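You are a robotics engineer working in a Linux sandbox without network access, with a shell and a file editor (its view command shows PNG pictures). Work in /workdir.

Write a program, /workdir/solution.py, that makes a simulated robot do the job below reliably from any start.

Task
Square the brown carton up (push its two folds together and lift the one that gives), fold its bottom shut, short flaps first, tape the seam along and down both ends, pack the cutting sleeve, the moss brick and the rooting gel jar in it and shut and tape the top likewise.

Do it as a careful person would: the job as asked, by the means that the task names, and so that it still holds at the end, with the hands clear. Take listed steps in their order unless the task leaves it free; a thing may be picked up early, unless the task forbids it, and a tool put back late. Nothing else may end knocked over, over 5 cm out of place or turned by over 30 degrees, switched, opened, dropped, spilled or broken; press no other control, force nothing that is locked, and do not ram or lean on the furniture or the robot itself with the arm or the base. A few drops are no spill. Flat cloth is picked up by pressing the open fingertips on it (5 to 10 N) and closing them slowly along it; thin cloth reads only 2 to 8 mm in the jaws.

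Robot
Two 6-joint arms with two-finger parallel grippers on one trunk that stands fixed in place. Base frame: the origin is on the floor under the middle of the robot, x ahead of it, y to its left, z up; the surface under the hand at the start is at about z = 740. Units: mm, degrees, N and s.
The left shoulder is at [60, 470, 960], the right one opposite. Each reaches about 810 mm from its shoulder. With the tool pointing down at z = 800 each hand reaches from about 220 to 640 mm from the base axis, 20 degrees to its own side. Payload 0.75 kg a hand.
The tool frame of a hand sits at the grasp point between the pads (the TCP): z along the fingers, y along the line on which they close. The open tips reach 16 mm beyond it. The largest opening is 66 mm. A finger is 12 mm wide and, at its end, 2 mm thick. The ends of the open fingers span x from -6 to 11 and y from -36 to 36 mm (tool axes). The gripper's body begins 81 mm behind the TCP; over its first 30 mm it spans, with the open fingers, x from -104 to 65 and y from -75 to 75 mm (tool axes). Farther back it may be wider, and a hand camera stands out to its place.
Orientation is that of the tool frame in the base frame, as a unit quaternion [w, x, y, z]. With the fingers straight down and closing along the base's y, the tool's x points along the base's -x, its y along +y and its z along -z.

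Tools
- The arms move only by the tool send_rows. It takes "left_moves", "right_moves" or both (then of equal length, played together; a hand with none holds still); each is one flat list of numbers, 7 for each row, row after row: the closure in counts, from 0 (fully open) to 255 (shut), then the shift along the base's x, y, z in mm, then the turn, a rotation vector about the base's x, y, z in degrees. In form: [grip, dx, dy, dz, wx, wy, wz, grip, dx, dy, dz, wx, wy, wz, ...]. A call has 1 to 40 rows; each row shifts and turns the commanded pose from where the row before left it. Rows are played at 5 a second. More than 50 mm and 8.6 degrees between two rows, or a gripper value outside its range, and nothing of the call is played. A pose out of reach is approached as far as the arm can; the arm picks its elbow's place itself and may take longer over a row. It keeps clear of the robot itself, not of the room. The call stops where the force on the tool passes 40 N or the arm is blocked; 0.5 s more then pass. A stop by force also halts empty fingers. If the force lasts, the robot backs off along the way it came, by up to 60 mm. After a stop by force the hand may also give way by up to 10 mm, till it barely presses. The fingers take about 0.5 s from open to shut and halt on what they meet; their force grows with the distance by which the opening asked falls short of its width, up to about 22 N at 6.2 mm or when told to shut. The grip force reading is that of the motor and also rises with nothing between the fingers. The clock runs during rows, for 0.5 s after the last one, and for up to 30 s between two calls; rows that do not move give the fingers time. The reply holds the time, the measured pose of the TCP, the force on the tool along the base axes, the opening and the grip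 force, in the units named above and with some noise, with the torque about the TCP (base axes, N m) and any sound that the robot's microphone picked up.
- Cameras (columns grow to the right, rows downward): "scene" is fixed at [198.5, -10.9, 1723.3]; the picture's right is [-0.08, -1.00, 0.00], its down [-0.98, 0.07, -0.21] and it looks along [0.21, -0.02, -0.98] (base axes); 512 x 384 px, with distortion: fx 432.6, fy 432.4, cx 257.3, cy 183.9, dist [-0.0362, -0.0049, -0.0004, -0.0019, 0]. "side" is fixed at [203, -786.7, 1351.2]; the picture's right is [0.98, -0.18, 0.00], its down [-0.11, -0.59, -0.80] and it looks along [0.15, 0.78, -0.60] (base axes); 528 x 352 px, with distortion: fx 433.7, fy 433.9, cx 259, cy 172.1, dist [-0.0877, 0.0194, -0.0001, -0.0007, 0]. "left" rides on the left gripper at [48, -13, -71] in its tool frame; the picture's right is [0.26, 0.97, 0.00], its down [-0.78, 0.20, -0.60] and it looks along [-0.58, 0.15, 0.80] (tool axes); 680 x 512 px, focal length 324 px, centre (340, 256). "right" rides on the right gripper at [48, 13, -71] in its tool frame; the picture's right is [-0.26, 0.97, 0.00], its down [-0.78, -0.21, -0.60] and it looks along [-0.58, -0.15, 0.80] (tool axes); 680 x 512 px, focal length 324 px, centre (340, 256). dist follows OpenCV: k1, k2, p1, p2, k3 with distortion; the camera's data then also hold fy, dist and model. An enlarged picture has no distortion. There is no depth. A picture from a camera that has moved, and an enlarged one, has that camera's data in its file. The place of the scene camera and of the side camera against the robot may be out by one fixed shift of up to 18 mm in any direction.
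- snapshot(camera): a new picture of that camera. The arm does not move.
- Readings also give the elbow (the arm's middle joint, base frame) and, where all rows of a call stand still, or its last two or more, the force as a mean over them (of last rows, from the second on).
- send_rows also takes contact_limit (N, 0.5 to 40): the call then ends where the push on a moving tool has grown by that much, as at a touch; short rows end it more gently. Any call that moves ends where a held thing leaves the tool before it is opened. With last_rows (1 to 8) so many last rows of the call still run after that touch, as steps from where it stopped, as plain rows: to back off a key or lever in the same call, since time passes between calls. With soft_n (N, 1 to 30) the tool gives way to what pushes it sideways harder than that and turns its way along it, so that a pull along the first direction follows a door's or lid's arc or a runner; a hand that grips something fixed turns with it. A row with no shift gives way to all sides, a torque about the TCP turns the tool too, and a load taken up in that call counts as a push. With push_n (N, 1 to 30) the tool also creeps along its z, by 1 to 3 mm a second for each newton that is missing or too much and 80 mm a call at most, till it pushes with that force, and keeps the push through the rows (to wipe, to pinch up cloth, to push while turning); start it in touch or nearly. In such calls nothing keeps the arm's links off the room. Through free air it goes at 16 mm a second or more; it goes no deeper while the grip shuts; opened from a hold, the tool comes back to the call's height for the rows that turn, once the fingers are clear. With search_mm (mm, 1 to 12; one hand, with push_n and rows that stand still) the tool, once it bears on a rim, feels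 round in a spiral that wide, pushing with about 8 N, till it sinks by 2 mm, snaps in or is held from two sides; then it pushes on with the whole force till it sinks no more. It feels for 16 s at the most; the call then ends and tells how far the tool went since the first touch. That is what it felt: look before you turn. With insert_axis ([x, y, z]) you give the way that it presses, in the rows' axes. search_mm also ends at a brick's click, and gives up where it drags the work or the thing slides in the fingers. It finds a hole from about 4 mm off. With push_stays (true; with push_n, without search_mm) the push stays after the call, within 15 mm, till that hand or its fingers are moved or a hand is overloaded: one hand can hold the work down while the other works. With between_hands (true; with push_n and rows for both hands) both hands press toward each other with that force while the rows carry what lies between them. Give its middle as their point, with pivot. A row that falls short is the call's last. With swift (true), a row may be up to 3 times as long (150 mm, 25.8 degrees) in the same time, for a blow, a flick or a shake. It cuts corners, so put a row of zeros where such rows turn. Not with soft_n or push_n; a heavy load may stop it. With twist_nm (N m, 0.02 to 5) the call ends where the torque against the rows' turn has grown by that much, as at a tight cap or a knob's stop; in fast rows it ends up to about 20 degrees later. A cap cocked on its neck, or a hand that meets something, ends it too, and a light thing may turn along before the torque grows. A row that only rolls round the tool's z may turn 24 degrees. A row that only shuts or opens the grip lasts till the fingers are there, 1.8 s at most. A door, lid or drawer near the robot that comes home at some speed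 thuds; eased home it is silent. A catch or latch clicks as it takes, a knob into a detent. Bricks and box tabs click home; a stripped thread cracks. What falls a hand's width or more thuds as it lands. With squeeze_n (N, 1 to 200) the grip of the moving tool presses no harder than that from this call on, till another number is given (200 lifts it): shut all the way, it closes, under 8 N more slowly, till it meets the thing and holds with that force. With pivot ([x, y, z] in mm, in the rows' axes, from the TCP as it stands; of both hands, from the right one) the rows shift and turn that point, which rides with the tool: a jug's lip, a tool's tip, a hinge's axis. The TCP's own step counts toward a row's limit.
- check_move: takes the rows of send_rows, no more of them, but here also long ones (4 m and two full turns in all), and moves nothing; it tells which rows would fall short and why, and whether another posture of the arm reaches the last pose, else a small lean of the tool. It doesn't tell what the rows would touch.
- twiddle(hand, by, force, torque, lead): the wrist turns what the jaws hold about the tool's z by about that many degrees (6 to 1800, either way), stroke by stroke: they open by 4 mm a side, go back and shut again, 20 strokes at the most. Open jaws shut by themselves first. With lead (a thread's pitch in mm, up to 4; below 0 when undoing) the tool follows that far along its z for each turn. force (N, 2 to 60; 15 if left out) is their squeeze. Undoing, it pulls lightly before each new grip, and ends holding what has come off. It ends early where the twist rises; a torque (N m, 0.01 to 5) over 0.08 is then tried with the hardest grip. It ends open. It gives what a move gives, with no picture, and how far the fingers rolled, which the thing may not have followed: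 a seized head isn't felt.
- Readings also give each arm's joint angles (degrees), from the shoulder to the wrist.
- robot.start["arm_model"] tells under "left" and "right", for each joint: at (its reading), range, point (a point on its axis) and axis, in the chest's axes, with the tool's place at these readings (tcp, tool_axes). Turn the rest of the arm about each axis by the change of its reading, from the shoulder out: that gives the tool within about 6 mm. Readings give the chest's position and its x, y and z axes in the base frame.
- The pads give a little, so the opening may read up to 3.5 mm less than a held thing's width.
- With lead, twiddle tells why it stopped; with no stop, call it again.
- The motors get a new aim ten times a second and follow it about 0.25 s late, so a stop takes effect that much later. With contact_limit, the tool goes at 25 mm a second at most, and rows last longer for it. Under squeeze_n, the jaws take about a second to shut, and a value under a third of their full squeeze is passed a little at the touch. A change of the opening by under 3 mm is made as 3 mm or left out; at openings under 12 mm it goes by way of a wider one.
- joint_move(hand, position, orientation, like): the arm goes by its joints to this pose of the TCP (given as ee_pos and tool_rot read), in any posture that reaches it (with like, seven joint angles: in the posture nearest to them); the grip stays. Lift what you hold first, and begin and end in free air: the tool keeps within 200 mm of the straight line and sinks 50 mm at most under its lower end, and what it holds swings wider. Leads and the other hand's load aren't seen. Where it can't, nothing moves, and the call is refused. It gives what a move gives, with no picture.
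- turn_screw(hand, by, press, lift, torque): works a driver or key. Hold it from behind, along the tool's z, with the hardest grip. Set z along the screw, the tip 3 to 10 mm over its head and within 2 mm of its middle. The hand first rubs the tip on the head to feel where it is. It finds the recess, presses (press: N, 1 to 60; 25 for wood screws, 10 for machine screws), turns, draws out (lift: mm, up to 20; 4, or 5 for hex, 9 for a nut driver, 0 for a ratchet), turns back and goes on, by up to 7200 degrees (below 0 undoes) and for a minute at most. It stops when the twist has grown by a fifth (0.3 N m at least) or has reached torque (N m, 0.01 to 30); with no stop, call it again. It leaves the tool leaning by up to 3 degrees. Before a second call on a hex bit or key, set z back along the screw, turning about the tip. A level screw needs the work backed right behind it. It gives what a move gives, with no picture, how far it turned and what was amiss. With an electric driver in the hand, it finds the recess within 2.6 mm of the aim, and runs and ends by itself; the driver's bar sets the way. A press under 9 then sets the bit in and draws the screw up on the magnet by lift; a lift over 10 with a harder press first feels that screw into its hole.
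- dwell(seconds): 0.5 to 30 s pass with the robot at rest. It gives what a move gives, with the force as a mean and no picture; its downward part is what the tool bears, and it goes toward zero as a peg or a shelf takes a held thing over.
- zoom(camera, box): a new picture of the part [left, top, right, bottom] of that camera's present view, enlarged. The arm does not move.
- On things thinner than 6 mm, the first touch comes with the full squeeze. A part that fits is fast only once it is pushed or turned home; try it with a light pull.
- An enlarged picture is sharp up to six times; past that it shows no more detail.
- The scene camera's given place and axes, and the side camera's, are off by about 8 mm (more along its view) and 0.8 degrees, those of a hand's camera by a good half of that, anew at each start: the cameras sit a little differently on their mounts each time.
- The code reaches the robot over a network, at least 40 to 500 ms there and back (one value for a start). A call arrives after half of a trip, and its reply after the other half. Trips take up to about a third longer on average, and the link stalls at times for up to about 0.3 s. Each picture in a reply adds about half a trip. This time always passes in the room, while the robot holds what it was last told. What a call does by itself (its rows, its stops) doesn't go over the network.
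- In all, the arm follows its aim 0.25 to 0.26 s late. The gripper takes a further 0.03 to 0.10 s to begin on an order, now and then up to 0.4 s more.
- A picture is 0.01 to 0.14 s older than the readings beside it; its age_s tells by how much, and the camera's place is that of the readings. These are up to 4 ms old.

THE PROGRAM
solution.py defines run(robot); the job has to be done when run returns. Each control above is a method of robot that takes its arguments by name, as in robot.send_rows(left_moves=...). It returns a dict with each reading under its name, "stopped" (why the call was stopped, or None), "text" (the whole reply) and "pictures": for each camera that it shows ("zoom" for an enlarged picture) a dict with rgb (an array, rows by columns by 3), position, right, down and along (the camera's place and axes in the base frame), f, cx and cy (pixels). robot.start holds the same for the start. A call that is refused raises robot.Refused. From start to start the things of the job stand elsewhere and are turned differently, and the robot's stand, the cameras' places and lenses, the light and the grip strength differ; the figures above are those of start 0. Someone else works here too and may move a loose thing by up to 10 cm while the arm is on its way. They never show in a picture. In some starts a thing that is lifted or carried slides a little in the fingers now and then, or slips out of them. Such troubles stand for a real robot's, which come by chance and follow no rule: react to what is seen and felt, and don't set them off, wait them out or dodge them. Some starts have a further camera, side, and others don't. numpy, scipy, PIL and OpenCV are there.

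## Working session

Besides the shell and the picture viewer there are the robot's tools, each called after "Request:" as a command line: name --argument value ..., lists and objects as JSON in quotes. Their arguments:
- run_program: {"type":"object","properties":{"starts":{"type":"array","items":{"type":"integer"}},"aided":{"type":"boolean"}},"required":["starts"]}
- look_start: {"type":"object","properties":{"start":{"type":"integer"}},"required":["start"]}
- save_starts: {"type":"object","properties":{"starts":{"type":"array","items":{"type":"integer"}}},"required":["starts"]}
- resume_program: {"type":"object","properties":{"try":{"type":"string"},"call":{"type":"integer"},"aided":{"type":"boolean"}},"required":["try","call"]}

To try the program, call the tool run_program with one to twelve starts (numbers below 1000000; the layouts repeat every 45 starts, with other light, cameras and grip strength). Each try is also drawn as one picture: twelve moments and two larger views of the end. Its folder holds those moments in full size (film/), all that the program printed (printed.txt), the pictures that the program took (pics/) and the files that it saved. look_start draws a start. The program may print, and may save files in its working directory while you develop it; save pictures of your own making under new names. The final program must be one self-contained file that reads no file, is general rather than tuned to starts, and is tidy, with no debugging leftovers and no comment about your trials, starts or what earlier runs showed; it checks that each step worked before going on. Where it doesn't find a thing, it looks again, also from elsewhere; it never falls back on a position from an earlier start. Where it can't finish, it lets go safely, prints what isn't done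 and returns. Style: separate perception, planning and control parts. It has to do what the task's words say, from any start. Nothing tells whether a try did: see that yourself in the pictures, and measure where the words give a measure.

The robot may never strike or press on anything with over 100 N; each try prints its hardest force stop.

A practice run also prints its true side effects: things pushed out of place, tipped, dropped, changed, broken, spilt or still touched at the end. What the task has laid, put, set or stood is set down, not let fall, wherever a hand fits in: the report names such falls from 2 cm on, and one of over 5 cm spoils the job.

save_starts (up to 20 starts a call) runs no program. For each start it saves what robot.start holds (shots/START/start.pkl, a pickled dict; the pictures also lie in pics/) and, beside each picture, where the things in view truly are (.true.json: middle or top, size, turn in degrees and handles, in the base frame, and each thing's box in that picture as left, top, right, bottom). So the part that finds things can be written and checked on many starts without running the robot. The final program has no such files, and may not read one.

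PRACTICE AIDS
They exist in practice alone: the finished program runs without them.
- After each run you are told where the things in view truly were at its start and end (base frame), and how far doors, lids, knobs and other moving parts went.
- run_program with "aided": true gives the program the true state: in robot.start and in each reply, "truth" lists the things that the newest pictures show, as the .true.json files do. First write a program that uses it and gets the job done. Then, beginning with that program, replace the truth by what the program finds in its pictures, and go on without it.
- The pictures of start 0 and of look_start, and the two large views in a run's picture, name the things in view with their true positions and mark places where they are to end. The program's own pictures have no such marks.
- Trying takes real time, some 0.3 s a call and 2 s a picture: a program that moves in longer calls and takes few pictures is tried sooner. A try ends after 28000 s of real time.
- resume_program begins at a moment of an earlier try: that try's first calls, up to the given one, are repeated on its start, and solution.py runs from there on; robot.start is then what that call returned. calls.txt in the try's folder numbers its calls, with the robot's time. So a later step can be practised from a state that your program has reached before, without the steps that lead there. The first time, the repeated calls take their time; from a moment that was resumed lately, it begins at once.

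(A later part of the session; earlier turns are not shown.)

```bash
cd /workdir && ls && wc -l prog/*.py dev/*.py
```

```text
dev
exp
go.sh
mk.sh
old
pics
prog
runs
shots
solution.py
src
start0
tools
view
    39 prog/00_head.py
   159 prog/10_geometry.py
   114 prog/20_arm.py
    95 prog/30_things.py
   233 prog/40_view.py
    52 prog/42_carton.py
   130 prog/44_goods.py
   172 prog/50_motion.py
   164 prog/60_rig.py
    42 prog/70_job.py
    20 dev/dry.py
    69 dev/harness.py
    18 dev/lib.py
  1200 dev/prog.py
    26 dev/t_cal.py
    22 dev/t_fing.py
    12 dev/t_goods.py
    29 dev/t_gun.py
  2596 total
```

```bash
cd /workdir && cat prog/00_head.py prog/10_geometry.py prog/20_arm.py prog/30_things.py
```

```text
"""Square a flat carton up, shut and tape its bottom, pack three goods in it, shut and tape its top.

Parts: geometry, models (arms and things), perception, planning, control, and the job itself.
Units are mm, degrees and N, in the robot's base frame unless a name says otherwise.
"""
import itertools
import re
from collections import namedtuple

import cv2
import numpy as np
from numpy.linalg import norm
from scipy.spatial.transform import Rotation

HANDS = ("left", "right")
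SIDE = {"left": 1, "right": -1}
OTHER = {"left": "right", "right": "left"}
OPEN, SHUT = 0, 255
JAW = 66.0
TIP = 16.0
TABLE = 740.0


class Setback(Exception):
    """A step did not go as planned; it may be tried again."""


class Unreachable(Setback):
    """The arm cannot take a pose, or finds no free way to it."""


class Stopped(Setback):
    """The robot ended a move early."""


class GiveUp(Exception):
    """The job cannot be finished."""


# ======================================================================================
# Geometry
# ======================================================================================

def vec(*values):
    return np.array(values, float)


def unit(v):
    v = np.asarray(v, float)
    return v / (norm(v, axis=-1, keepdims=True) + 1e-12)


def sind(angle):
    return np.sin(np.radians(angle))


def cosd(angle):
    return np.cos(np.radians(angle))


def atand(y, x):
    return np.degrees(np.arctan2(y, x))


def wrap(angle, period=360.0):
    return (angle + period / 2) % period - period / 2


def heading(azimuth, elevation=0.0):
    return vec(cosd(azimuth) * cosd(elevation), sind(azimuth) * cosd(elevation), sind(elevation))


def about_axis(axis, angle):
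    i, j = (axis + 1) % 3, (axis + 2) % 3
    R = np.zeros(np.shape(angle) + (3, 3))
    R[..., axis, axis] = 1
    R[..., i, i] = R[..., j, j] = cosd(angle)
    R[..., j, i] = sind(angle)
    R[..., i, j] = -R[..., j, i]
    return R


def Rx(angle):
    return about_axis(0, angle)


def Ry(angle):
    return about_axis(1, angle)


def Rz(angle):
    return about_axis(2, angle)


def rotation(vector):
    return cv2.Rodrigues(np.radians(np.asarray(vector, float)))[0]


def rotation_vector(R):
    return Rotation.from_matrix(R).as_rotvec(degrees=True)


def frame(z, x):
    """The axes whose z is `z` and whose x is nearest to `x`."""
    z = unit(z)
    x = unit(np.asarray(x, float) - z * np.dot(x, z))
    return np.c_[x, np.cross(z, x), z]


def up(height):
    return vec(0, 0, height)


DOWN = frame([0, 0, -1], [-1, 0, 0])
RING = np.array([heading(angle) for angle in range(0, 360, 15)])
CUBE = np.array(list(itertools.product((-1.0, 1.0), repeat=3)))


class Boxes:
    """A set of oriented boxes, each given by its centre, axes and half sizes."""

    def __init__(self, parts=()):
        parts = list(parts)
        self.centre = np.array([p[0] for p in parts], float).reshape(-1, 3)
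        self.axes = np.array([p[1] for p in parts], float).reshape(-1, 3, 3)
        self.half = np.array([p[2] for p in parts], float).reshape(-1, 3)

    def __iter__(self):
        return zip(self.centre, self.axes, self.half)

    def __add__(self, other):
        return Boxes([*self, *other])

    def placed(self, position, R):
        return Boxes(zip(self.centre @ R.T + position, R @ self.axes, self.half))

    def points(self, index, local):
        """Points given by box number and coordinates that run from -1 to 1."""
        return self.centre[index] + np.einsum("nij,nj->ni", self.axes[index], local * self.half[index])

    def corners(self):
        return self.centre[:, None] + (CUBE * self.half[:, None]) @ self.axes.transpose(0, 2, 1)

    def distance(self, points):
        """Signed distance of each point from the nearest box."""
        flat = points.reshape(-1, 3)
        excess = np.abs((flat - self.centre[:, None]) @ self.axes) - self.half[:, None]
        each = norm(np.maximum(excess, 0), axis=2) + np.minimum(excess.max(2), 0)
        return each.min(0, initial=np.inf).reshape(points.shape[:-1])

    def hits(self, eye, points):
        """Where the ray from `eye` through each point first meets a box; 1 is at the point."""
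        origin = (eye - self.centre)[:, None] @ self.axes
        way = (points - eye) @ self.axes
        way[np.abs(way) < 1e-9] = 1e-9
        a, b = (-self.half[:, None] - origin) / way, (self.half[:, None] - origin) / way
        near, far = np.minimum(a, b).max(2), np.maximum(a, b).min(2)
        return np.where((near < far) & (far > 0), near, np.inf).min(0, initial=np.inf)


def block(low, high):
    """One box between two corners, square to the axes."""
    low, high = vec(*low), vec(*high)
    return Boxes([((low + high) / 2, np.eye(3), (high - low) / 2)])


def robust_fit(residuals, x, prior, spread, rounds=3):
    """Gauss-Newton with Cauchy weights; `residuals` are in units of their own noise."""
    x = x.copy()
    for _ in range(rounds):
        r = residuals(x)
        J = np.array([(residuals(x + 0.01 * step) - r) * 100 for step in np.diag(spread)]).T
        shift = np.zeros(len(x))
        for _ in range(4):
            weighted = J.T / (1 + (r + J @ shift) ** 2)
            shift = np.linalg.solve(weighted @ J + np.eye(len(x)), -weighted @ r - (x - prior) / spread)
        x += shift * spread
    return x


def climb(score, x, steps, halvings=4):
    """Pattern search for a local maximum; gives the best point and its score."""
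    x, steps, best = np.array(x, float), np.array(steps, float), score(x)
    for _ in range(halvings):
        for _ in range(25):
            before = best
            for step in np.diag(steps)[steps > 0]:
                for trial in (x + step, x - step):
                    value = score(trial)
                    if value > best:
                        x, best = trial, value
                        break
            if best == before:
                break
        steps /= 2
    return x, best


# ======================================================================================
# Models: the arms
# ======================================================================================

class Arm:
    """Kinematics of one arm. Joint angles are always those that the motors read.

    `errors` holds what lies between the readings and the truth: joint offsets, the camera's
    mount, the arm's base, and each joint's give under the arm's weight.
    """

    UPPER, CRANK, FORE, HAND = np.hypot(300, 60), atand(60, 300), 300.0, 199.8
    LOW = vec(-170, -100, 32, -172, 20, -172)
    HIGH = vec(170, 66, 172, 172, 123, 172)
    ERROR_SPREAD = np.r_[0.7, 0.7, 1.0, 2.5, 2.5, 2.5, 4, 4, 4, 0.5, 0.5, 0.5,
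                         4, 4, 8, 0.4, 0.4, 0.4, 0.01, 0.6, 0.6, 1.0, 1.0, 0.01]

    def __init__(self, hand, start):
        self.hand, self.mirror = hand, -SIDE[hand]
        self.shoulder = vec(*start["chest position"]) + start["arm_model"][hand]["point"][1]
        self.errors = np.zeros(24)
        picture = start["pictures"][hand]
        p, R = self.nominal(self.reading(start))
        self.eye = (picture["position"] - p) @ R
        self.eye_axes = R.T @ frame(picture["along"], picture["right"])

    def reading(self, reply):
        return np.delete(vec(*reply[self.hand + "_joint angles"]), 2)

    def links(self, q):
        """Elbow, wrist, and the axes of base, forearm and tool of the ideal arm."""
        base = Rz(self.mirror * q[..., 0])
        elbow = self.shoulder + (base @ Ry(q[..., 1] + self.CRANK))[..., 2] * self.UPPER
        fore = base @ Ry(q[..., 1] + q[..., 2]) @ Rz(self.mirror * q[..., 3])
        tool = fore @ Ry(q[..., 4]) @ Rz(self.mirror * q[..., 5])
        return elbow, elbow + fore[..., 2] * self.FORE, base, fore, tool

    def nominal(self, q):
        _, wrist, _, _, tool = self.links(q)
        return wrist + tool[..., 2] * self.HAND, tool

    def solve(self, p, R):
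        """Joint angles of the ideal arm for a tool pose, elbow up and wrist bent forward."""
        w = p - R[:, 2] * self.HAND - self.shoulder
        cosine = (w @ w - self.UPPER ** 2 - self.FORE ** 2) / (2 * self.UPPER * self.FORE)
        if abs(cosine) > 1:
            raise Unreachable(f"the {self.hand} arm does not reach {p.round()}")
        bend = np.degrees(np.arccos(cosine))
        rise = atand(norm(w[:2]), w[2]) - atand(self.FORE * sind(bend), self.UPPER + self.FORE * cosine)
        swing = atand(w[1], w[0])
        M = (Rz(swing) @ Ry(rise + bend)).T @ R
        return vec(self.mirror * swing, rise - self.CRANK, bend + self.CRANK,
                   self.mirror * atand(M[1, 2], M[0, 2]), atand(norm(M[:2, 2]), M[2, 2]),
                   self.mirror * atand(M[2, 1], -M[2, 0]))

    def levers(self, q):
        """The share of the arm's weight that each joint bears."""
        elbow, wrist, base, fore, tool = self.links(q)
        hand = wrist + tool[..., 2] * 100

        def lever(axis, reach):
            return (axis[..., 1] * reach[..., 0] - axis[..., 0] * reach[..., 1]) / 400

        none = np.zeros(q.shape[:-1])
        return np.stack([none, lever(base[..., 1], 0.4 * elbow + 0.6 * hand - self.shoulder),
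                         lever(base[..., 1], 0.7 * (hand - elbow)),
                         lever(fore[..., 2] * self.mirror, hand - wrist),
                         lever(fore[..., 1], hand - wrist), none], axis=-1)

    def pose(self, q, errors=None):
        """Where the tool truly is at these readings."""
        e = self.errors if errors is None else errors
        p, R = self.nominal(q + e[:6] + e[18:] * self.levers(q))
        tilt = rotation(e[15:18])
        return (p - self.shoulder) @ tilt.T + self.shoulder + e[12:15], tilt @ R

    def mount(self, errors=None):
        e = self.errors if errors is None else errors
        return self.eye + e[6:9], rotation(e[9:12]) @ self.eye_axes

    def camera(self, q, errors=None):
        (p, R), (eye, axes) = self.pose(q, errors), self.mount(errors)
        return p + R @ eye, R @ axes

    def joints(self, p, R):
        """The readings at which the tool truly has this pose."""
        e = self.errors
        tilt = rotation(e[15:18])
        q = self.solve((p - self.shoulder - e[12:15]) @ tilt + self.shoulder, tilt.T @ R)
        q = q - e[:6] - e[18:] * self.levers(q - e[:6])
        if (q < self.LOW).any() or (q > self.HIGH).any():
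            raise Unreachable(f"the {self.hand} arm's joints do not allow {p.round()}")
        return q

    def balls(self, q, opening):
        """Spheres that cover the arm in each posture of `q`: their centres and radii."""
        jaw = opening / 2
        finger = [(2, 1, 10, 6), (2, 4, -3, 9)]
        finger += [(s * x, *rest) for s in (-1, 1) for x, *rest in ((8, 8, -20, 10), (15, 12, -40, 11), (19, 14, -62, 13))]
        hand = [(x, s * (jaw + out), z, r) for s in (-1, 1) for x, out, z, r in finger]
        hand += [(8, y, -96, 23) for y in (-56, -28, 0, 28, 56)]
        hand += [(0, 0, -130, 32), (0, 0, -165, 32), (0, 0, -200, 38), (-40, 0, -128, 20),
                 (-66, 0, -116, 26), (-86, 0, -128, 27), (*self.eye[:2] + [4, 0], -86, 18), (35, 0, -110, 18)]
        hand = np.array(hand)
        p, R = self.pose(q)
        elbow = self.links(q + self.errors[:6])[0]
        wrist = p - R[:, :, 2] * self.HAND
        share = np.linspace(0, 0.86, 7)[:, None]
        centres = [p[:, None] + hand[:, :3] @ R.transpose(0, 2, 1),
                   elbow[:, None] + share * (wrist - elbow)[:, None],
                   elbow[:, None] + share[1:5] * (self.shoulder - elbow)[:, None]]
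        return np.concatenate(centres, axis=1), np.r_[hand[:, 3], 50, [38] * 6, [45] * 4]


# ======================================================================================
# Models: the things
# ======================================================================================

class Carton:
    """A state of the carton.

    Its own x runs along the long walls, y across them and z to the end called upper. Walls and
    flaps are numbered round the tube from the long wall at -y. `shear` is the angle between
    two walls, and a flap's angle is 0 in line with its wall and 90 when shut.
    """

    LONG, SHORT, FLAP, CARD, RIM, LOW_RIM = 220.0, 150.0, 76.0, 3.5, 50.5, 47.0
    X, Y, Z, YAW, LEAN, SHEAR, UPPER, LOWER = 0, 1, 2, 3, slice(4, 6), 6, slice(7, 11), slice(11, 15)

    def __init__(self, lying, state):
        self.lying, self.state = lying, np.array(state, float)
        self.place, self.yaw, self.shear = self.state[:3], self.state[self.YAW], self.state[self.SHEAR]
        self.upper, self.lower = self.state[self.UPPER], self.state[self.LOWER]
        self.slant = self.SHORT * heading(self.shear)
        self.R = rotation([*self.state[self.LEAN], 0]) @ Rz(self.yaw) @ Rx(90 * lying)
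        self.centre = self.place + self.R @ self.slant / 2 * lying

    @classmethod
    def flat(cls, x, y, yaw):
        """Flat on the table; (x, y) is the middle of the wall that lies lowest."""
        return cls(True, [x, y, TABLE + cls.CARD, yaw, 0, 0, 2] + [0] * 8)

    def changed(self, **values):
        state = self.state.copy()
        for name, value in values.items():
            state[getattr(self, name.upper())] = value
        return Carton(self.lying, state)

    def folds(self):
        """The four creases between the walls, at half height."""
        first = -vec(self.LONG, 0, 0) / 2 - self.slant / 2
        steps = [vec(0, 0, 0), vec(self.LONG, 0, 0), vec(self.LONG, 0, 0) + self.slant, self.slant]
        return self.centre + (first + steps) @ self.R.T

    def boxes(self):
        """Twelve panels: each wall, followed by its upper and its lower flap."""
        folds, axis, parts = self.folds(), self.R[:, 2], []
        for i in range(4):
            a, b = folds[i], folds[(i + 1) % 4]
            along, middle, half = unit(b - a), (a + b) / 2, norm(b - a) / 2
            inward, rim = np.cross(axis, along), (self.RIM, self.LOW_RIM)[i % 2]
            parts.append((middle - inward * self.CARD / 2, np.c_[along, axis, inward], (half, rim, self.CARD / 2)))
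            for end, angle in ((axis, self.upper[i]), (-axis, self.lower[i])):
                out = end * cosd(angle) + inward * sind(angle)
                face = inward * cosd(angle) - end * sind(angle)
                parts.append((middle + end * rim + out * self.FLAP / 2 - face * self.CARD / 2,
                              np.c_[along, out, face], (half - 3, self.FLAP / 2, self.CARD / 2)))
        return Boxes(parts)


def disc(x, y, radius, *heights):
    return np.vstack([RING * radius + (x, y, z) for z in heights])


class Gun(namedtuple("Gun", "p R")):
    """The tape gun. Its origin is where the handle is gripped, x runs toward the head, z along the roll."""

    ROLLER, ROLLER_RADIUS, HALF_WIDTH = vec(217, -32, 0), 13.0, 29.0
    HUB = vec(114.5, 27, 25)
    HANDLE = CUBE * (66, 9.5, 14) - (12, 0, 0)
    RED = (HANDLE, disc(*HUB[:2], 37, 25))
    ORANGE = (disc(*HUB[:2], 51.5, -25, 25), disc(*ROLLER[:2], 13.5, -24, 24),
              np.vstack([disc(152, 61, 1, -24, 24), disc(226, -23, 1, -24, 24)]))

    def at(self, local):
        return self.p + local @ self.R.T

    def boxes(self):
        parts = block((-79, -11, -15), (56, 11, 15)) + block((56, -26, -29), (167, 80, 29))
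        return (parts + block((167, -47, -29), (232, 45, 29))).placed(self.p, self.R)


class Good(namedtuple("Good", "name size place yaw")):
    """One of the things to pack, lying with `size` along its x, y and z; `place` is under its middle."""

    SIZES = {"cutting sleeve": (140, 42, 38), "moss brick": (85, 52, 32), "rooting gel jar": (48, 48, 40)}

    @property
    def round(self):
        return self.name.endswith("jar")

    @property
    def top(self):
        return self.place + up(self.size[2])

    def boxes(self):
        return Boxes([(self.place + up(self.size[2] / 2), Rz(self.yaw), vec(*self.size) / 2)])
```

```bash
cd /workdir && cat prog/40_view.py prog/42_carton.py prog/44_goods.py
```

```text
# ======================================================================================
# Perception: pictures, and how a model is compared with them
# ======================================================================================

FINGER = np.array([(x, y, 17.5) for x in (-2.5, 9.5) for y in (-0.7, 2)]
                  + [(x, y, -56) for x in (-37, 27.5) for y in (8, 26)])


def table_white(rgb):
    """The log colour of the table top, which is the commonest light grey in a picture."""
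    tone = np.log(cv2.blur(rgb, (5, 5))[::4, ::4].reshape(-1, 3) + 4.0)
    u, v, level = chroma(tone)
    grey = (level > np.log(70)) & (np.abs(u) < 0.2) & (np.abs(v) < 0.2) & (u + v < 0.3)
    if grey.sum() < 200:
        return np.full(3, np.nan)
    counts, us, vs = np.histogram2d(u[grey], v[grey], bins=40, range=[[-0.2, 0.2]] * 2)
    i, j = np.unravel_index(cv2.GaussianBlur(counts, (0, 0), 1.2).argmax(), counts.shape)
    return np.median(tone[grey & (np.hypot(u - us[i] - 0.005, v - vs[j] - 0.005) < 0.03)], axis=0)


def chroma(tone):
    """Red against green, green against blue, and the level, of colours in log units."""
    return tone[..., 0] - tone[..., 1], tone[..., 1] - tone[..., 2], tone[..., 1]


def is_card(tone):
    u, v, level = chroma(tone)
    return (u > 0.08) & (v > 0.09) & (v < 2.4 * u) & (u < 0.55) & (u < 1.25 * v) & (level > -1.7)


def is_red(tone):
    u, v, _ = chroma(tone)
    return (u > 0.68) & (v < 0.6 * u)


def is_orange(tone):
    u, v, _ = chroma(tone)
    return (u > 0.3) & (v > 0.6) & (v > 0.9 * u)


def is_green(tone):
    u, v, _ = chroma(tone)
    return (u < -0.06) & (v > 0.2)


def is_yellow(tone):
    u, v, _ = chroma(tone)
    return (u > 0.03) & (u < 0.32) & (v > 0.28) & (v > 2.4 * u)


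def is_grey(tone):
    u, v, level = chroma(tone)
    return (np.hypot(u, v) < 0.13) & (level > -1.2)


class View:
    """One picture of a hand's camera, with the camera's true place."""

    def __init__(self, picture, arm, q, opening, other_arm):
        self.rgb, self.arm, self.q = picture["rgb"], arm, q
        self.focal, self.centre = picture["f"], vec(picture["cx"], picture["cy"]) - 0.5
        self.size = vec(*self.rgb.shape[1::-1])
        self.image = cv2.GaussianBlur(self.rgb.astype(np.float32), (0, 0), 0.7)
        self.white = table_white(self.rgb)
        self.eye, self.axes = arm.camera(q)
        self.hidden = np.zeros(self.rgb.shape[:2], np.uint8)
        p, R = arm.pose(q)
        bodies = [p + ((FINGER + (0, opening / 2, 0)) * (1, side, 1)) @ R.T for side in (-1, 1)]
        bodies += [centre + 1.2 * radius * RING @ frame(centre - self.eye, self.axes[:, 0]).T
                   for centre, radius in zip(*other_arm) if self.depth(centre) > 2 * radius]
        for body in bodies:
            cv2.fillConvexPoly(self.hidden, cv2.convexHull(self.project(body).round().astype(np.int32)), 1)

    def depth(self, points):
        return (points - self.eye) @ self.axes[:, 2]

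    def project(self, points, camera=None):
        eye, axes = camera or (self.eye, self.axes)
        local = (points - eye) @ axes
        return self.centre + self.focal * local[..., :2] / np.maximum(local[..., 2:], 5)

    def ray(self, pixels):
        flat = (pixels - self.centre) / self.focal
        return np.concatenate([flat, np.ones_like(flat[..., :1])], axis=-1) @ self.axes.T

    def sample(self, pixels):
        return cv2.remap(self.image, pixels.astype(np.float32), None, cv2.INTER_LINEAR,
                         borderMode=cv2.BORDER_REPLICATE)

    def tone(self, colours):
        return np.log(colours + 4) - self.white.astype(np.float32)

    def shows(self, pixels):
        """Whether these pixels lie in the picture and show something else than the robot."""
        inside = ((pixels > 1) & (pixels < self.size - 2)).all(axis=-1)
        column, row = np.moveaxis(np.where(inside[..., None], pixels + 0.5, 0).astype(int), -1, 0)
        return inside & (self.hidden[row, column] == 0)

    def votes(self, belongs, shrink):
        """A smaller map: 1 where the colour belongs to a thing, -1 where not, 0 where unknown."""
        tone = self.tone(self.image)
        fine = np.where(belongs(tone), 1, np.where(tone[..., 1] > -1.5, -1, 0)) * (1 - self.hidden)
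        return cv2.resize(fine.astype(np.float32), None, fx=1 / shrink, fy=1 / shrink, interpolation=cv2.INTER_AREA)

    def tally(self, votes, bodies):
        """The sum of the votes that some convex bodies, each given by points, cover."""
        mask = np.zeros(votes.shape, np.uint8)
        for body in bodies:
            polygon = ((self.project(body) + 0.5) * votes.shape[1] / self.size[0] - 0.5) * 16
            cv2.fillConvexPoly(mask, cv2.convexHull(polygon.astype(np.int32)), 1, shift=4)
        return float(np.vdot(votes, mask))


class Edges(namedtuple("Edges", "panel local pixel normal outer")):
    """Points on the edges of panels, and where they are in one picture."""

    def chosen(self, which, offset=0.0):
        moved = self._replace(pixel=self.pixel + self.normal * np.reshape(offset, (-1, 1)))
        return Edges(*(field[which] for field in moved))

    def misfit(self, boxes, view, camera=None):
        """How far, in pixels across each edge, the model lies from these points."""
        return ((view.project(boxes.points(self.panel, self.local), camera) - self.pixel) * self.normal).sum(1)


def visible_edges(boxes, view, spacing=8.0):
    """The edges of thin panels that a view should show, with normals that point off the panel."""
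    panel, local, tangent, outward = [], [], [], []
    for i, (centre, axes, half) in enumerate(boxes):
        facing = np.sign((view.eye - centre) @ axes[:, 2])
        for run, side in itertools.product((0, 1), (-1, 1)):
            count = max(2, int(2 * half[run] / spacing))
            points = np.full((count, 3), facing)
            points[:, run], points[:, 1 - run] = (np.arange(count) + 0.5) / count * 2 - 1, side
            local.append(points)
            panel += [i] * count
            tangent += [axes[:, run]] * count
            outward += [axes[:, 1 - run] * side] * count
    panel, local, tangent, outward = np.array(panel), np.vstack(local), np.array(tangent), np.array(outward)
    points = boxes.points(panel, local)
    pixel, distance = view.project(points), norm(points - view.eye, axis=1)
    normal = unit(view.project(points + tangent) - pixel)[:, ::-1] * (1, -1)
    width = ((view.project(points + outward) - pixel) * normal).sum(1)
    normal *= np.sign(width)[:, None]

    def gap(probe):
        return (boxes.hits(view.eye, probe) - 1) * distance

    def clear(mm):
        return np.isinf(gap(view.eye + view.ray(pixel + normal * (mm * view.focal / distance)[:, None])))

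    seen = view.shows(pixel) & (view.depth(points) > 30) & (np.abs(width) * distance > 0.2 * view.focal)
    seen &= (gap(points - 0.3 * outward) > -0.8) & (gap(points - 5 * outward) > -0.8)
    seen &= np.abs(gap(points + 1.5 * outward)) > 0.4
    return Edges(panel, local, pixel, normal, clear(9) & clear(18)).chosen(seen)


def profiles(view, edges, offsets):
    """Colours across each edge point, and whether the picture shows them."""
    pixels = edges.pixel[:, None] + edges.normal[:, None] * offsets[:, None]
    along = edges.normal[:, None, ::-1] * (1, -1)
    return sum(view.sample(pixels + along * k) for k in (-1.5, 0, 1.5)) / 3, view.shows(pixels)


def nearest_outline(view, edges, reach):
    """Move outer edge points to the nearest place where card gives way to the table."""
    if not len(edges.panel):
        return edges
    offsets = np.arange(-reach - 6, reach + 7.0)
    colours, shown = profiles(view, edges, offsets)
    tone = view.tone(colours)
    u, v, level = chroma(tone)
    card = is_card(tone) & shown
    grey = ~card & shown & (level > -0.9) & (np.hypot(u, v) < 0.2)

    def at(array, k):
        return array[:, 6 + k:len(offsets) - 6 + k]

    border = at(card, -6) & at(card, -3) & at(card, 0) & ~at(card, 1) & (at(grey, 3) | at(grey, 5) | at(grey, 6))
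    nearest = np.where(border, np.abs(offsets[6:-6]), np.inf).argmin(1)
    return edges.chosen(border.any(1) & edges.outer, offsets[6 + nearest] + 0.5)


def contrast(colours):
    """The strength of the change at each place of the profiles, mostly of its hue."""
    change = (colours[:, 2:] - colours[:, :-2]) / (colours[:, :6].mean((1, 2))[:, None, None] + 10)
    level = change.mean(2)
    return np.pad(np.sqrt(level ** 2 + 4 * ((change - level[..., None]) ** 2).mean(2)), ((0, 0), (1, 1)))


def nearest_edges(view, edges, reach):
    """Move edge points to the first clear step in the picture, coming from their panel."""
    if not len(edges.panel):
        return edges
    offsets = np.arange(-reach - 3, reach + 3.1, 0.5)
    colours, shown = profiles(view, edges, offsets)
    strength = contrast(colours)
    middle = strength[:, 6:-6]
    peak = (middle >= strength[:, 5:-7]) & (middle > strength[:, 7:-5])
    peak &= (middle > 0.035) & (middle > 0.35 * middle.max(1, keepdims=True))
    i, j = np.arange(len(peak)), peak.argmax(1) + 6
    before, top, after = strength[i, j - 1], strength[i, j], strength[i, j + 1]
    offset = offsets[j] + 0.25 * (before - after) / np.minimum(before - 2 * top + after, -1e-9)
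    tone = view.tone(colours)
    return edges.chosen(peak.any(1) & shown.all(1) & is_card(tone[i, j - 5]) & (tone[:, -1, 1] > -1.9), offset)


def fit_to_edges(views, scene, x, spread, reaches, prior=None):
    """Refine `x`; `scene(x)` gives the panels and a camera pose (or None) for each view.

    Also gives, for each view, the share of the model's edge points that the picture bears out.
    """
    prior = x if prior is None else prior
    for reach in reaches:
        boxes, cameras = scene(x)
        for view, camera in zip(views, cameras):
            view.eye, view.axes = camera or (view.eye, view.axes)
        expected = [visible_edges(boxes, view) for view in views]
        search = nearest_outline if reach > 6 else nearest_edges
        found = [search(view, edges, reach) for view, edges in zip(views, expected)]

        def residuals(trial):
            boxes, cameras = scene(trial)
            misfits = [edges.misfit(boxes, view, camera) for edges, view, camera in zip(found, views, cameras)]
            return np.concatenate(misfits) / max(0.5, reach / 5)

        x = robust_fit(residuals, x, prior, spread, rounds=2)
    boxes, cameras = scene(x)
    shares = [(np.abs(edges.misfit(boxes, view, camera)) < 1.3).sum() / max(len(wanted.panel), 1)
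              for edges, wanted, view, camera in zip(found, expected, views, cameras)]
    return x, np.array(shares)


# ======================================================================================
# Perception: the carton, and the arms' errors against it
# ======================================================================================

def silhouette_score(views):
    """A function that tells which share of the card in the views a carton state explains."""
    votes = [view.votes(is_card, 4) for view in views]
    total = sum(np.maximum(vote, 0).sum() for vote in votes) + 1

    def score(carton):
        panels = carton.boxes().corners()
        return sum(view.tally(vote, panels) for view, vote in zip(views, votes)) / total

    return score


def search_carton(views, guess, reach, yaws):
    """The best place for a carton shaped like `guess`, within `reach` of it and turned by `yaws`."""
    score = silhouette_score(views)

    def placed(x):
        return guess.changed(x=x[0], y=x[1], yaw=x[2])

    shifts = np.arange(-(reach // 50), reach // 50 + 1) * 50
    trials = [vec(*guess.place[:2], guess.yaw) + step for step in itertools.product(shifts, shifts, yaws)]
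    trials.sort(key=lambda x: -score(placed(x)))
    peaks = [climb(lambda x: score(placed(x)), x, (20, 20, 10)) for x in trials[:3]]
    best, value = max(peaks, key=lambda peak: peak[1])
    return placed(best), value


def calibrate(views, carton):
    """Fit both arms' errors and the flat carton's place to the views; tells how well each agrees."""
    arms = {view.arm.hand: view.arm for view in views}

    def split(x):
        return carton.changed(x=x[0], y=x[1], yaw=x[2]), dict(zip(arms, x[3:].reshape(-1, 24)))

    def scene(x):
        flat, errors = split(x)
        return flat.boxes(), [view.arm.camera(view.q, errors[view.arm.hand]) for view in views]

    x = np.concatenate([[*carton.place[:2], carton.yaw], *(arm.errors for arm in arms.values())])
    prior = np.r_[x[:3], np.zeros(len(x) - 3)]
    spread = np.concatenate([[40, 40, 8], *(Arm.ERROR_SPREAD for _ in arms)])
    x, shares = fit_to_edges(views, scene, x, spread, (50, 35, 20, 10, 5, 3, 2.5), prior)
    carton, errors = split(x)
    for hand, arm in arms.items():
        arm.errors = errors[hand]
    return carton, shares


# ======================================================================================
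# Perception: the goods and the tape gun
# ======================================================================================

class Plan:
    """What several views show on a level plane, as a map seen from above."""

    CELL, TURN = 2.0, 6

    def __init__(self, views, middle, reach, screens=None):
        steps = np.arange(-reach, reach + 1, self.CELL)
        self.points = middle + np.stack(np.meshgrid(steps, steps, [0.0], indexing="ij"), axis=-1)[:, :, 0]
        self.tones, self.shown = [], []
        for view in views:
            pixels = view.project(self.points)
            shown = view.shows(pixels) & (unit(view.eye - self.points)[..., 2] > 0.5) & (view.depth(self.points) > 40)
            if screens is not None:
                shown &= (screens.hits(view.eye, self.points.reshape(-1, 3)) > 1).reshape(shown.shape)
            self.tones.append(view.tone(view.sample(pixels)))
            self.shown.append(cv2.erode(shown.astype(np.uint8), np.ones((3, 3))).astype(np.float32))
        self.count = sum(self.shown)

    def mean(self, maps):
        """The mean over the views that show each cell."""
        return sum(each * shown for each, shown in zip(maps, self.shown)) / np.maximum(self.count, 1)

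    def share(self, belongs):
        return self.mean(belongs(tone) for tone in self.tones)

    def edges(self):
        """For each direction, how clearly the colour changes that way: from 0 to 1."""
        tensors = []
        for tone, shown in zip(self.tones, self.shown):
            channels = np.dstack(chroma(tone)) * np.float32((1.5, 1.0, 1.0))
            gx, gy = (cv2.Sobel(channels, cv2.CV_32F, *order, scale=1 / 8) for order in ((0, 1), (1, 0)))
            a, b = (gx * gx - gy * gy).sum(2), 2 * (gx * gy).sum(2)
            power = np.hypot(a, b) + 1e-12
            grain = max(0.008, 5 * np.sqrt(np.median(power[shown > 0]))) if shown.any() else 1.0
            tensors.append((a / power, b / power, np.sqrt(power) / (np.sqrt(power) + grain)))
        return [self.mean(strength * np.maximum(a * np.float32(cosd(2 * angle)) + b * np.float32(sind(2 * angle)), 0) ** 2
                          for a, b, strength in tensors) for angle in range(0, 180, self.TURN)]

    def cell(self, points):
        return (points[..., :2] - self.points[0, 0, :2]) / self.CELL

    def value(self, array, points):
        """A map's values at some points, interpolated."""
        cells = self.cell(points).reshape(1, -1, 2)[..., ::-1].astype(np.float32)
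        return cv2.remap(array, cells, None, cv2.INTER_LINEAR)[0]


def top_outline(size, is_round):
    """The top face of a good: four stretches of outline points with their normals, and points within."""
    if is_round:
        sides = [[(heading(a) * size[0] / 2, a) for a in range(k, k + 90, 12)] for k in range(0, 360, 90)]
    else:
        sides = [[(Rz(90 * k) @ vec(size[k % 2] / 2, t * size[1 - k % 2] / 2, 0), 90 * k)
                  for t in np.linspace(-0.85, 0.85, size[1 - k % 2] // 9)] for k in range(4)]
    return sides, np.array([point * scale for side in sides for point, _ in side[::2] for scale in (0.5, 0.85)])


def find_good(name, size, views, middle, reach, screens=None):
    """The best match for a good lying with `size` near `middle`, which is on its floor, and its score."""
    good = Good(name, size, middle, 0.0)
    margin = int(norm(size[:2]) / 2 / Plan.CELL) + 2
    plan = Plan(views, good.top, reach + margin * Plan.CELL, screens)
    colour = plan.share({"cutting sleeve": is_grey, "moss brick": is_green}.get(name, is_yellow))
    edges, (sides, within) = plan.edges(), top_outline(size, good.round)
    wide = [cv2.dilate(each, np.ones((2, 2))) for each in edges]

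    def rate(read, maps, yaw):
        """`read` gives a map's value at an offset from the good's middle."""
        along = [np.mean([read(maps[round((angle + yaw) / Plan.TURN) % len(maps)], Rz(yaw) @ point)
                          for point, angle in side], axis=0) for side in sides]
        filled = np.mean([read(colour, point) for point in within @ Rz(yaw).T], axis=0)
        return np.prod(np.add(along, 0.02), axis=0) ** 0.25 * np.minimum(filled / 0.6, 1)

    def everywhere(array, offset):
        i, j = margin + np.round(offset[:2] / Plan.CELL).astype(int)
        return array[i:i + len(array) - 2 * margin, j:j + len(array) - 2 * margin]

    yaws = [0] if good.round else range(0, 180, 3)
    scores = np.array([rate(everywhere, wide, yaw) for yaw in yaws])
    k, i, j = np.unravel_index(scores.argmax(), scores.shape)
    best, score = climb(lambda x: rate(lambda array, offset: plan.value(array, x + offset)[0], edges, x[2]),
                        [*plan.points[i + margin, j + margin, :2], yaws[k]], (1, 1, 0 if good.round else 1), 2)
    return good._replace(place=vec(*best[:2], middle[2]), yaw=best[2]), score


def gun_score(views, shrink):
    """A function that tells how well a pose of the gun explains the views; 1 is perfectly."""
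    maps = [(view, view.votes(is_red, shrink), view.votes(lambda tone: is_red(tone) | is_orange(tone), shrink))
            for view in views]
    totals = [(1.0 * (red != 0).astype(np.float32)) for _, red, _ in maps]

    def score(gun, relative=False):
        reds, oranges = [gun.at(body) for body in Gun.RED], [gun.at(body) for body in Gun.ORANGE]
        total = 0.0
        for (view, red, both), known in zip(maps, totals):
            shown = reds[:1 + ((view.eye - gun.at(Gun.HUB)) @ gun.R[:, 2] > 0)]
            total += view.tally(known if relative else red, shown) + view.tally(known if relative else both, reds + oranges)
        return total

    return score


def find_gun(views):
    """The gun lying on its plate anywhere in the views, and how well it matches them."""

    def lying(x):
        """`x` is the place of the hub and the gun's yaw."""
        return Gun(vec(*x[:2], TABLE + Gun.HALF_WIDTH) - Rz(x[2]) @ (Gun.HUB * (1, 1, 0)), Rz(x[2]))

    trials = []
    for view in views:
        red = (is_red(view.tone(view.image)) & (view.hidden == 0)).astype(np.uint8)
        _, _, stats, centres = cv2.connectedComponentsWithStats(red)
        for i in np.argsort(-stats[1:, cv2.CC_STAT_AREA])[:2] + 1:
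            ray = view.ray(centres[i])
            hub = view.eye + ray * (TABLE + 54 - view.eye[2]) / min(ray[2], -0.1)
            trials += [vec(*hub[:2], yaw) for yaw in range(-180, 180, 15)]
    if not trials:
        return None, 0.0
    coarse, fine = gun_score(views, 4), gun_score(views, 2)
    best = max(trials, key=lambda x: coarse(lying(x)))
    best, _ = climb(lambda x: coarse(lying(x)), best, (10, 10, 6), 3)
    best, score = climb(lambda x: fine(lying(x)), best, (2, 2, 1), 3)
    return lying(best), score / max(fine(lying(best), relative=True), 1)
```

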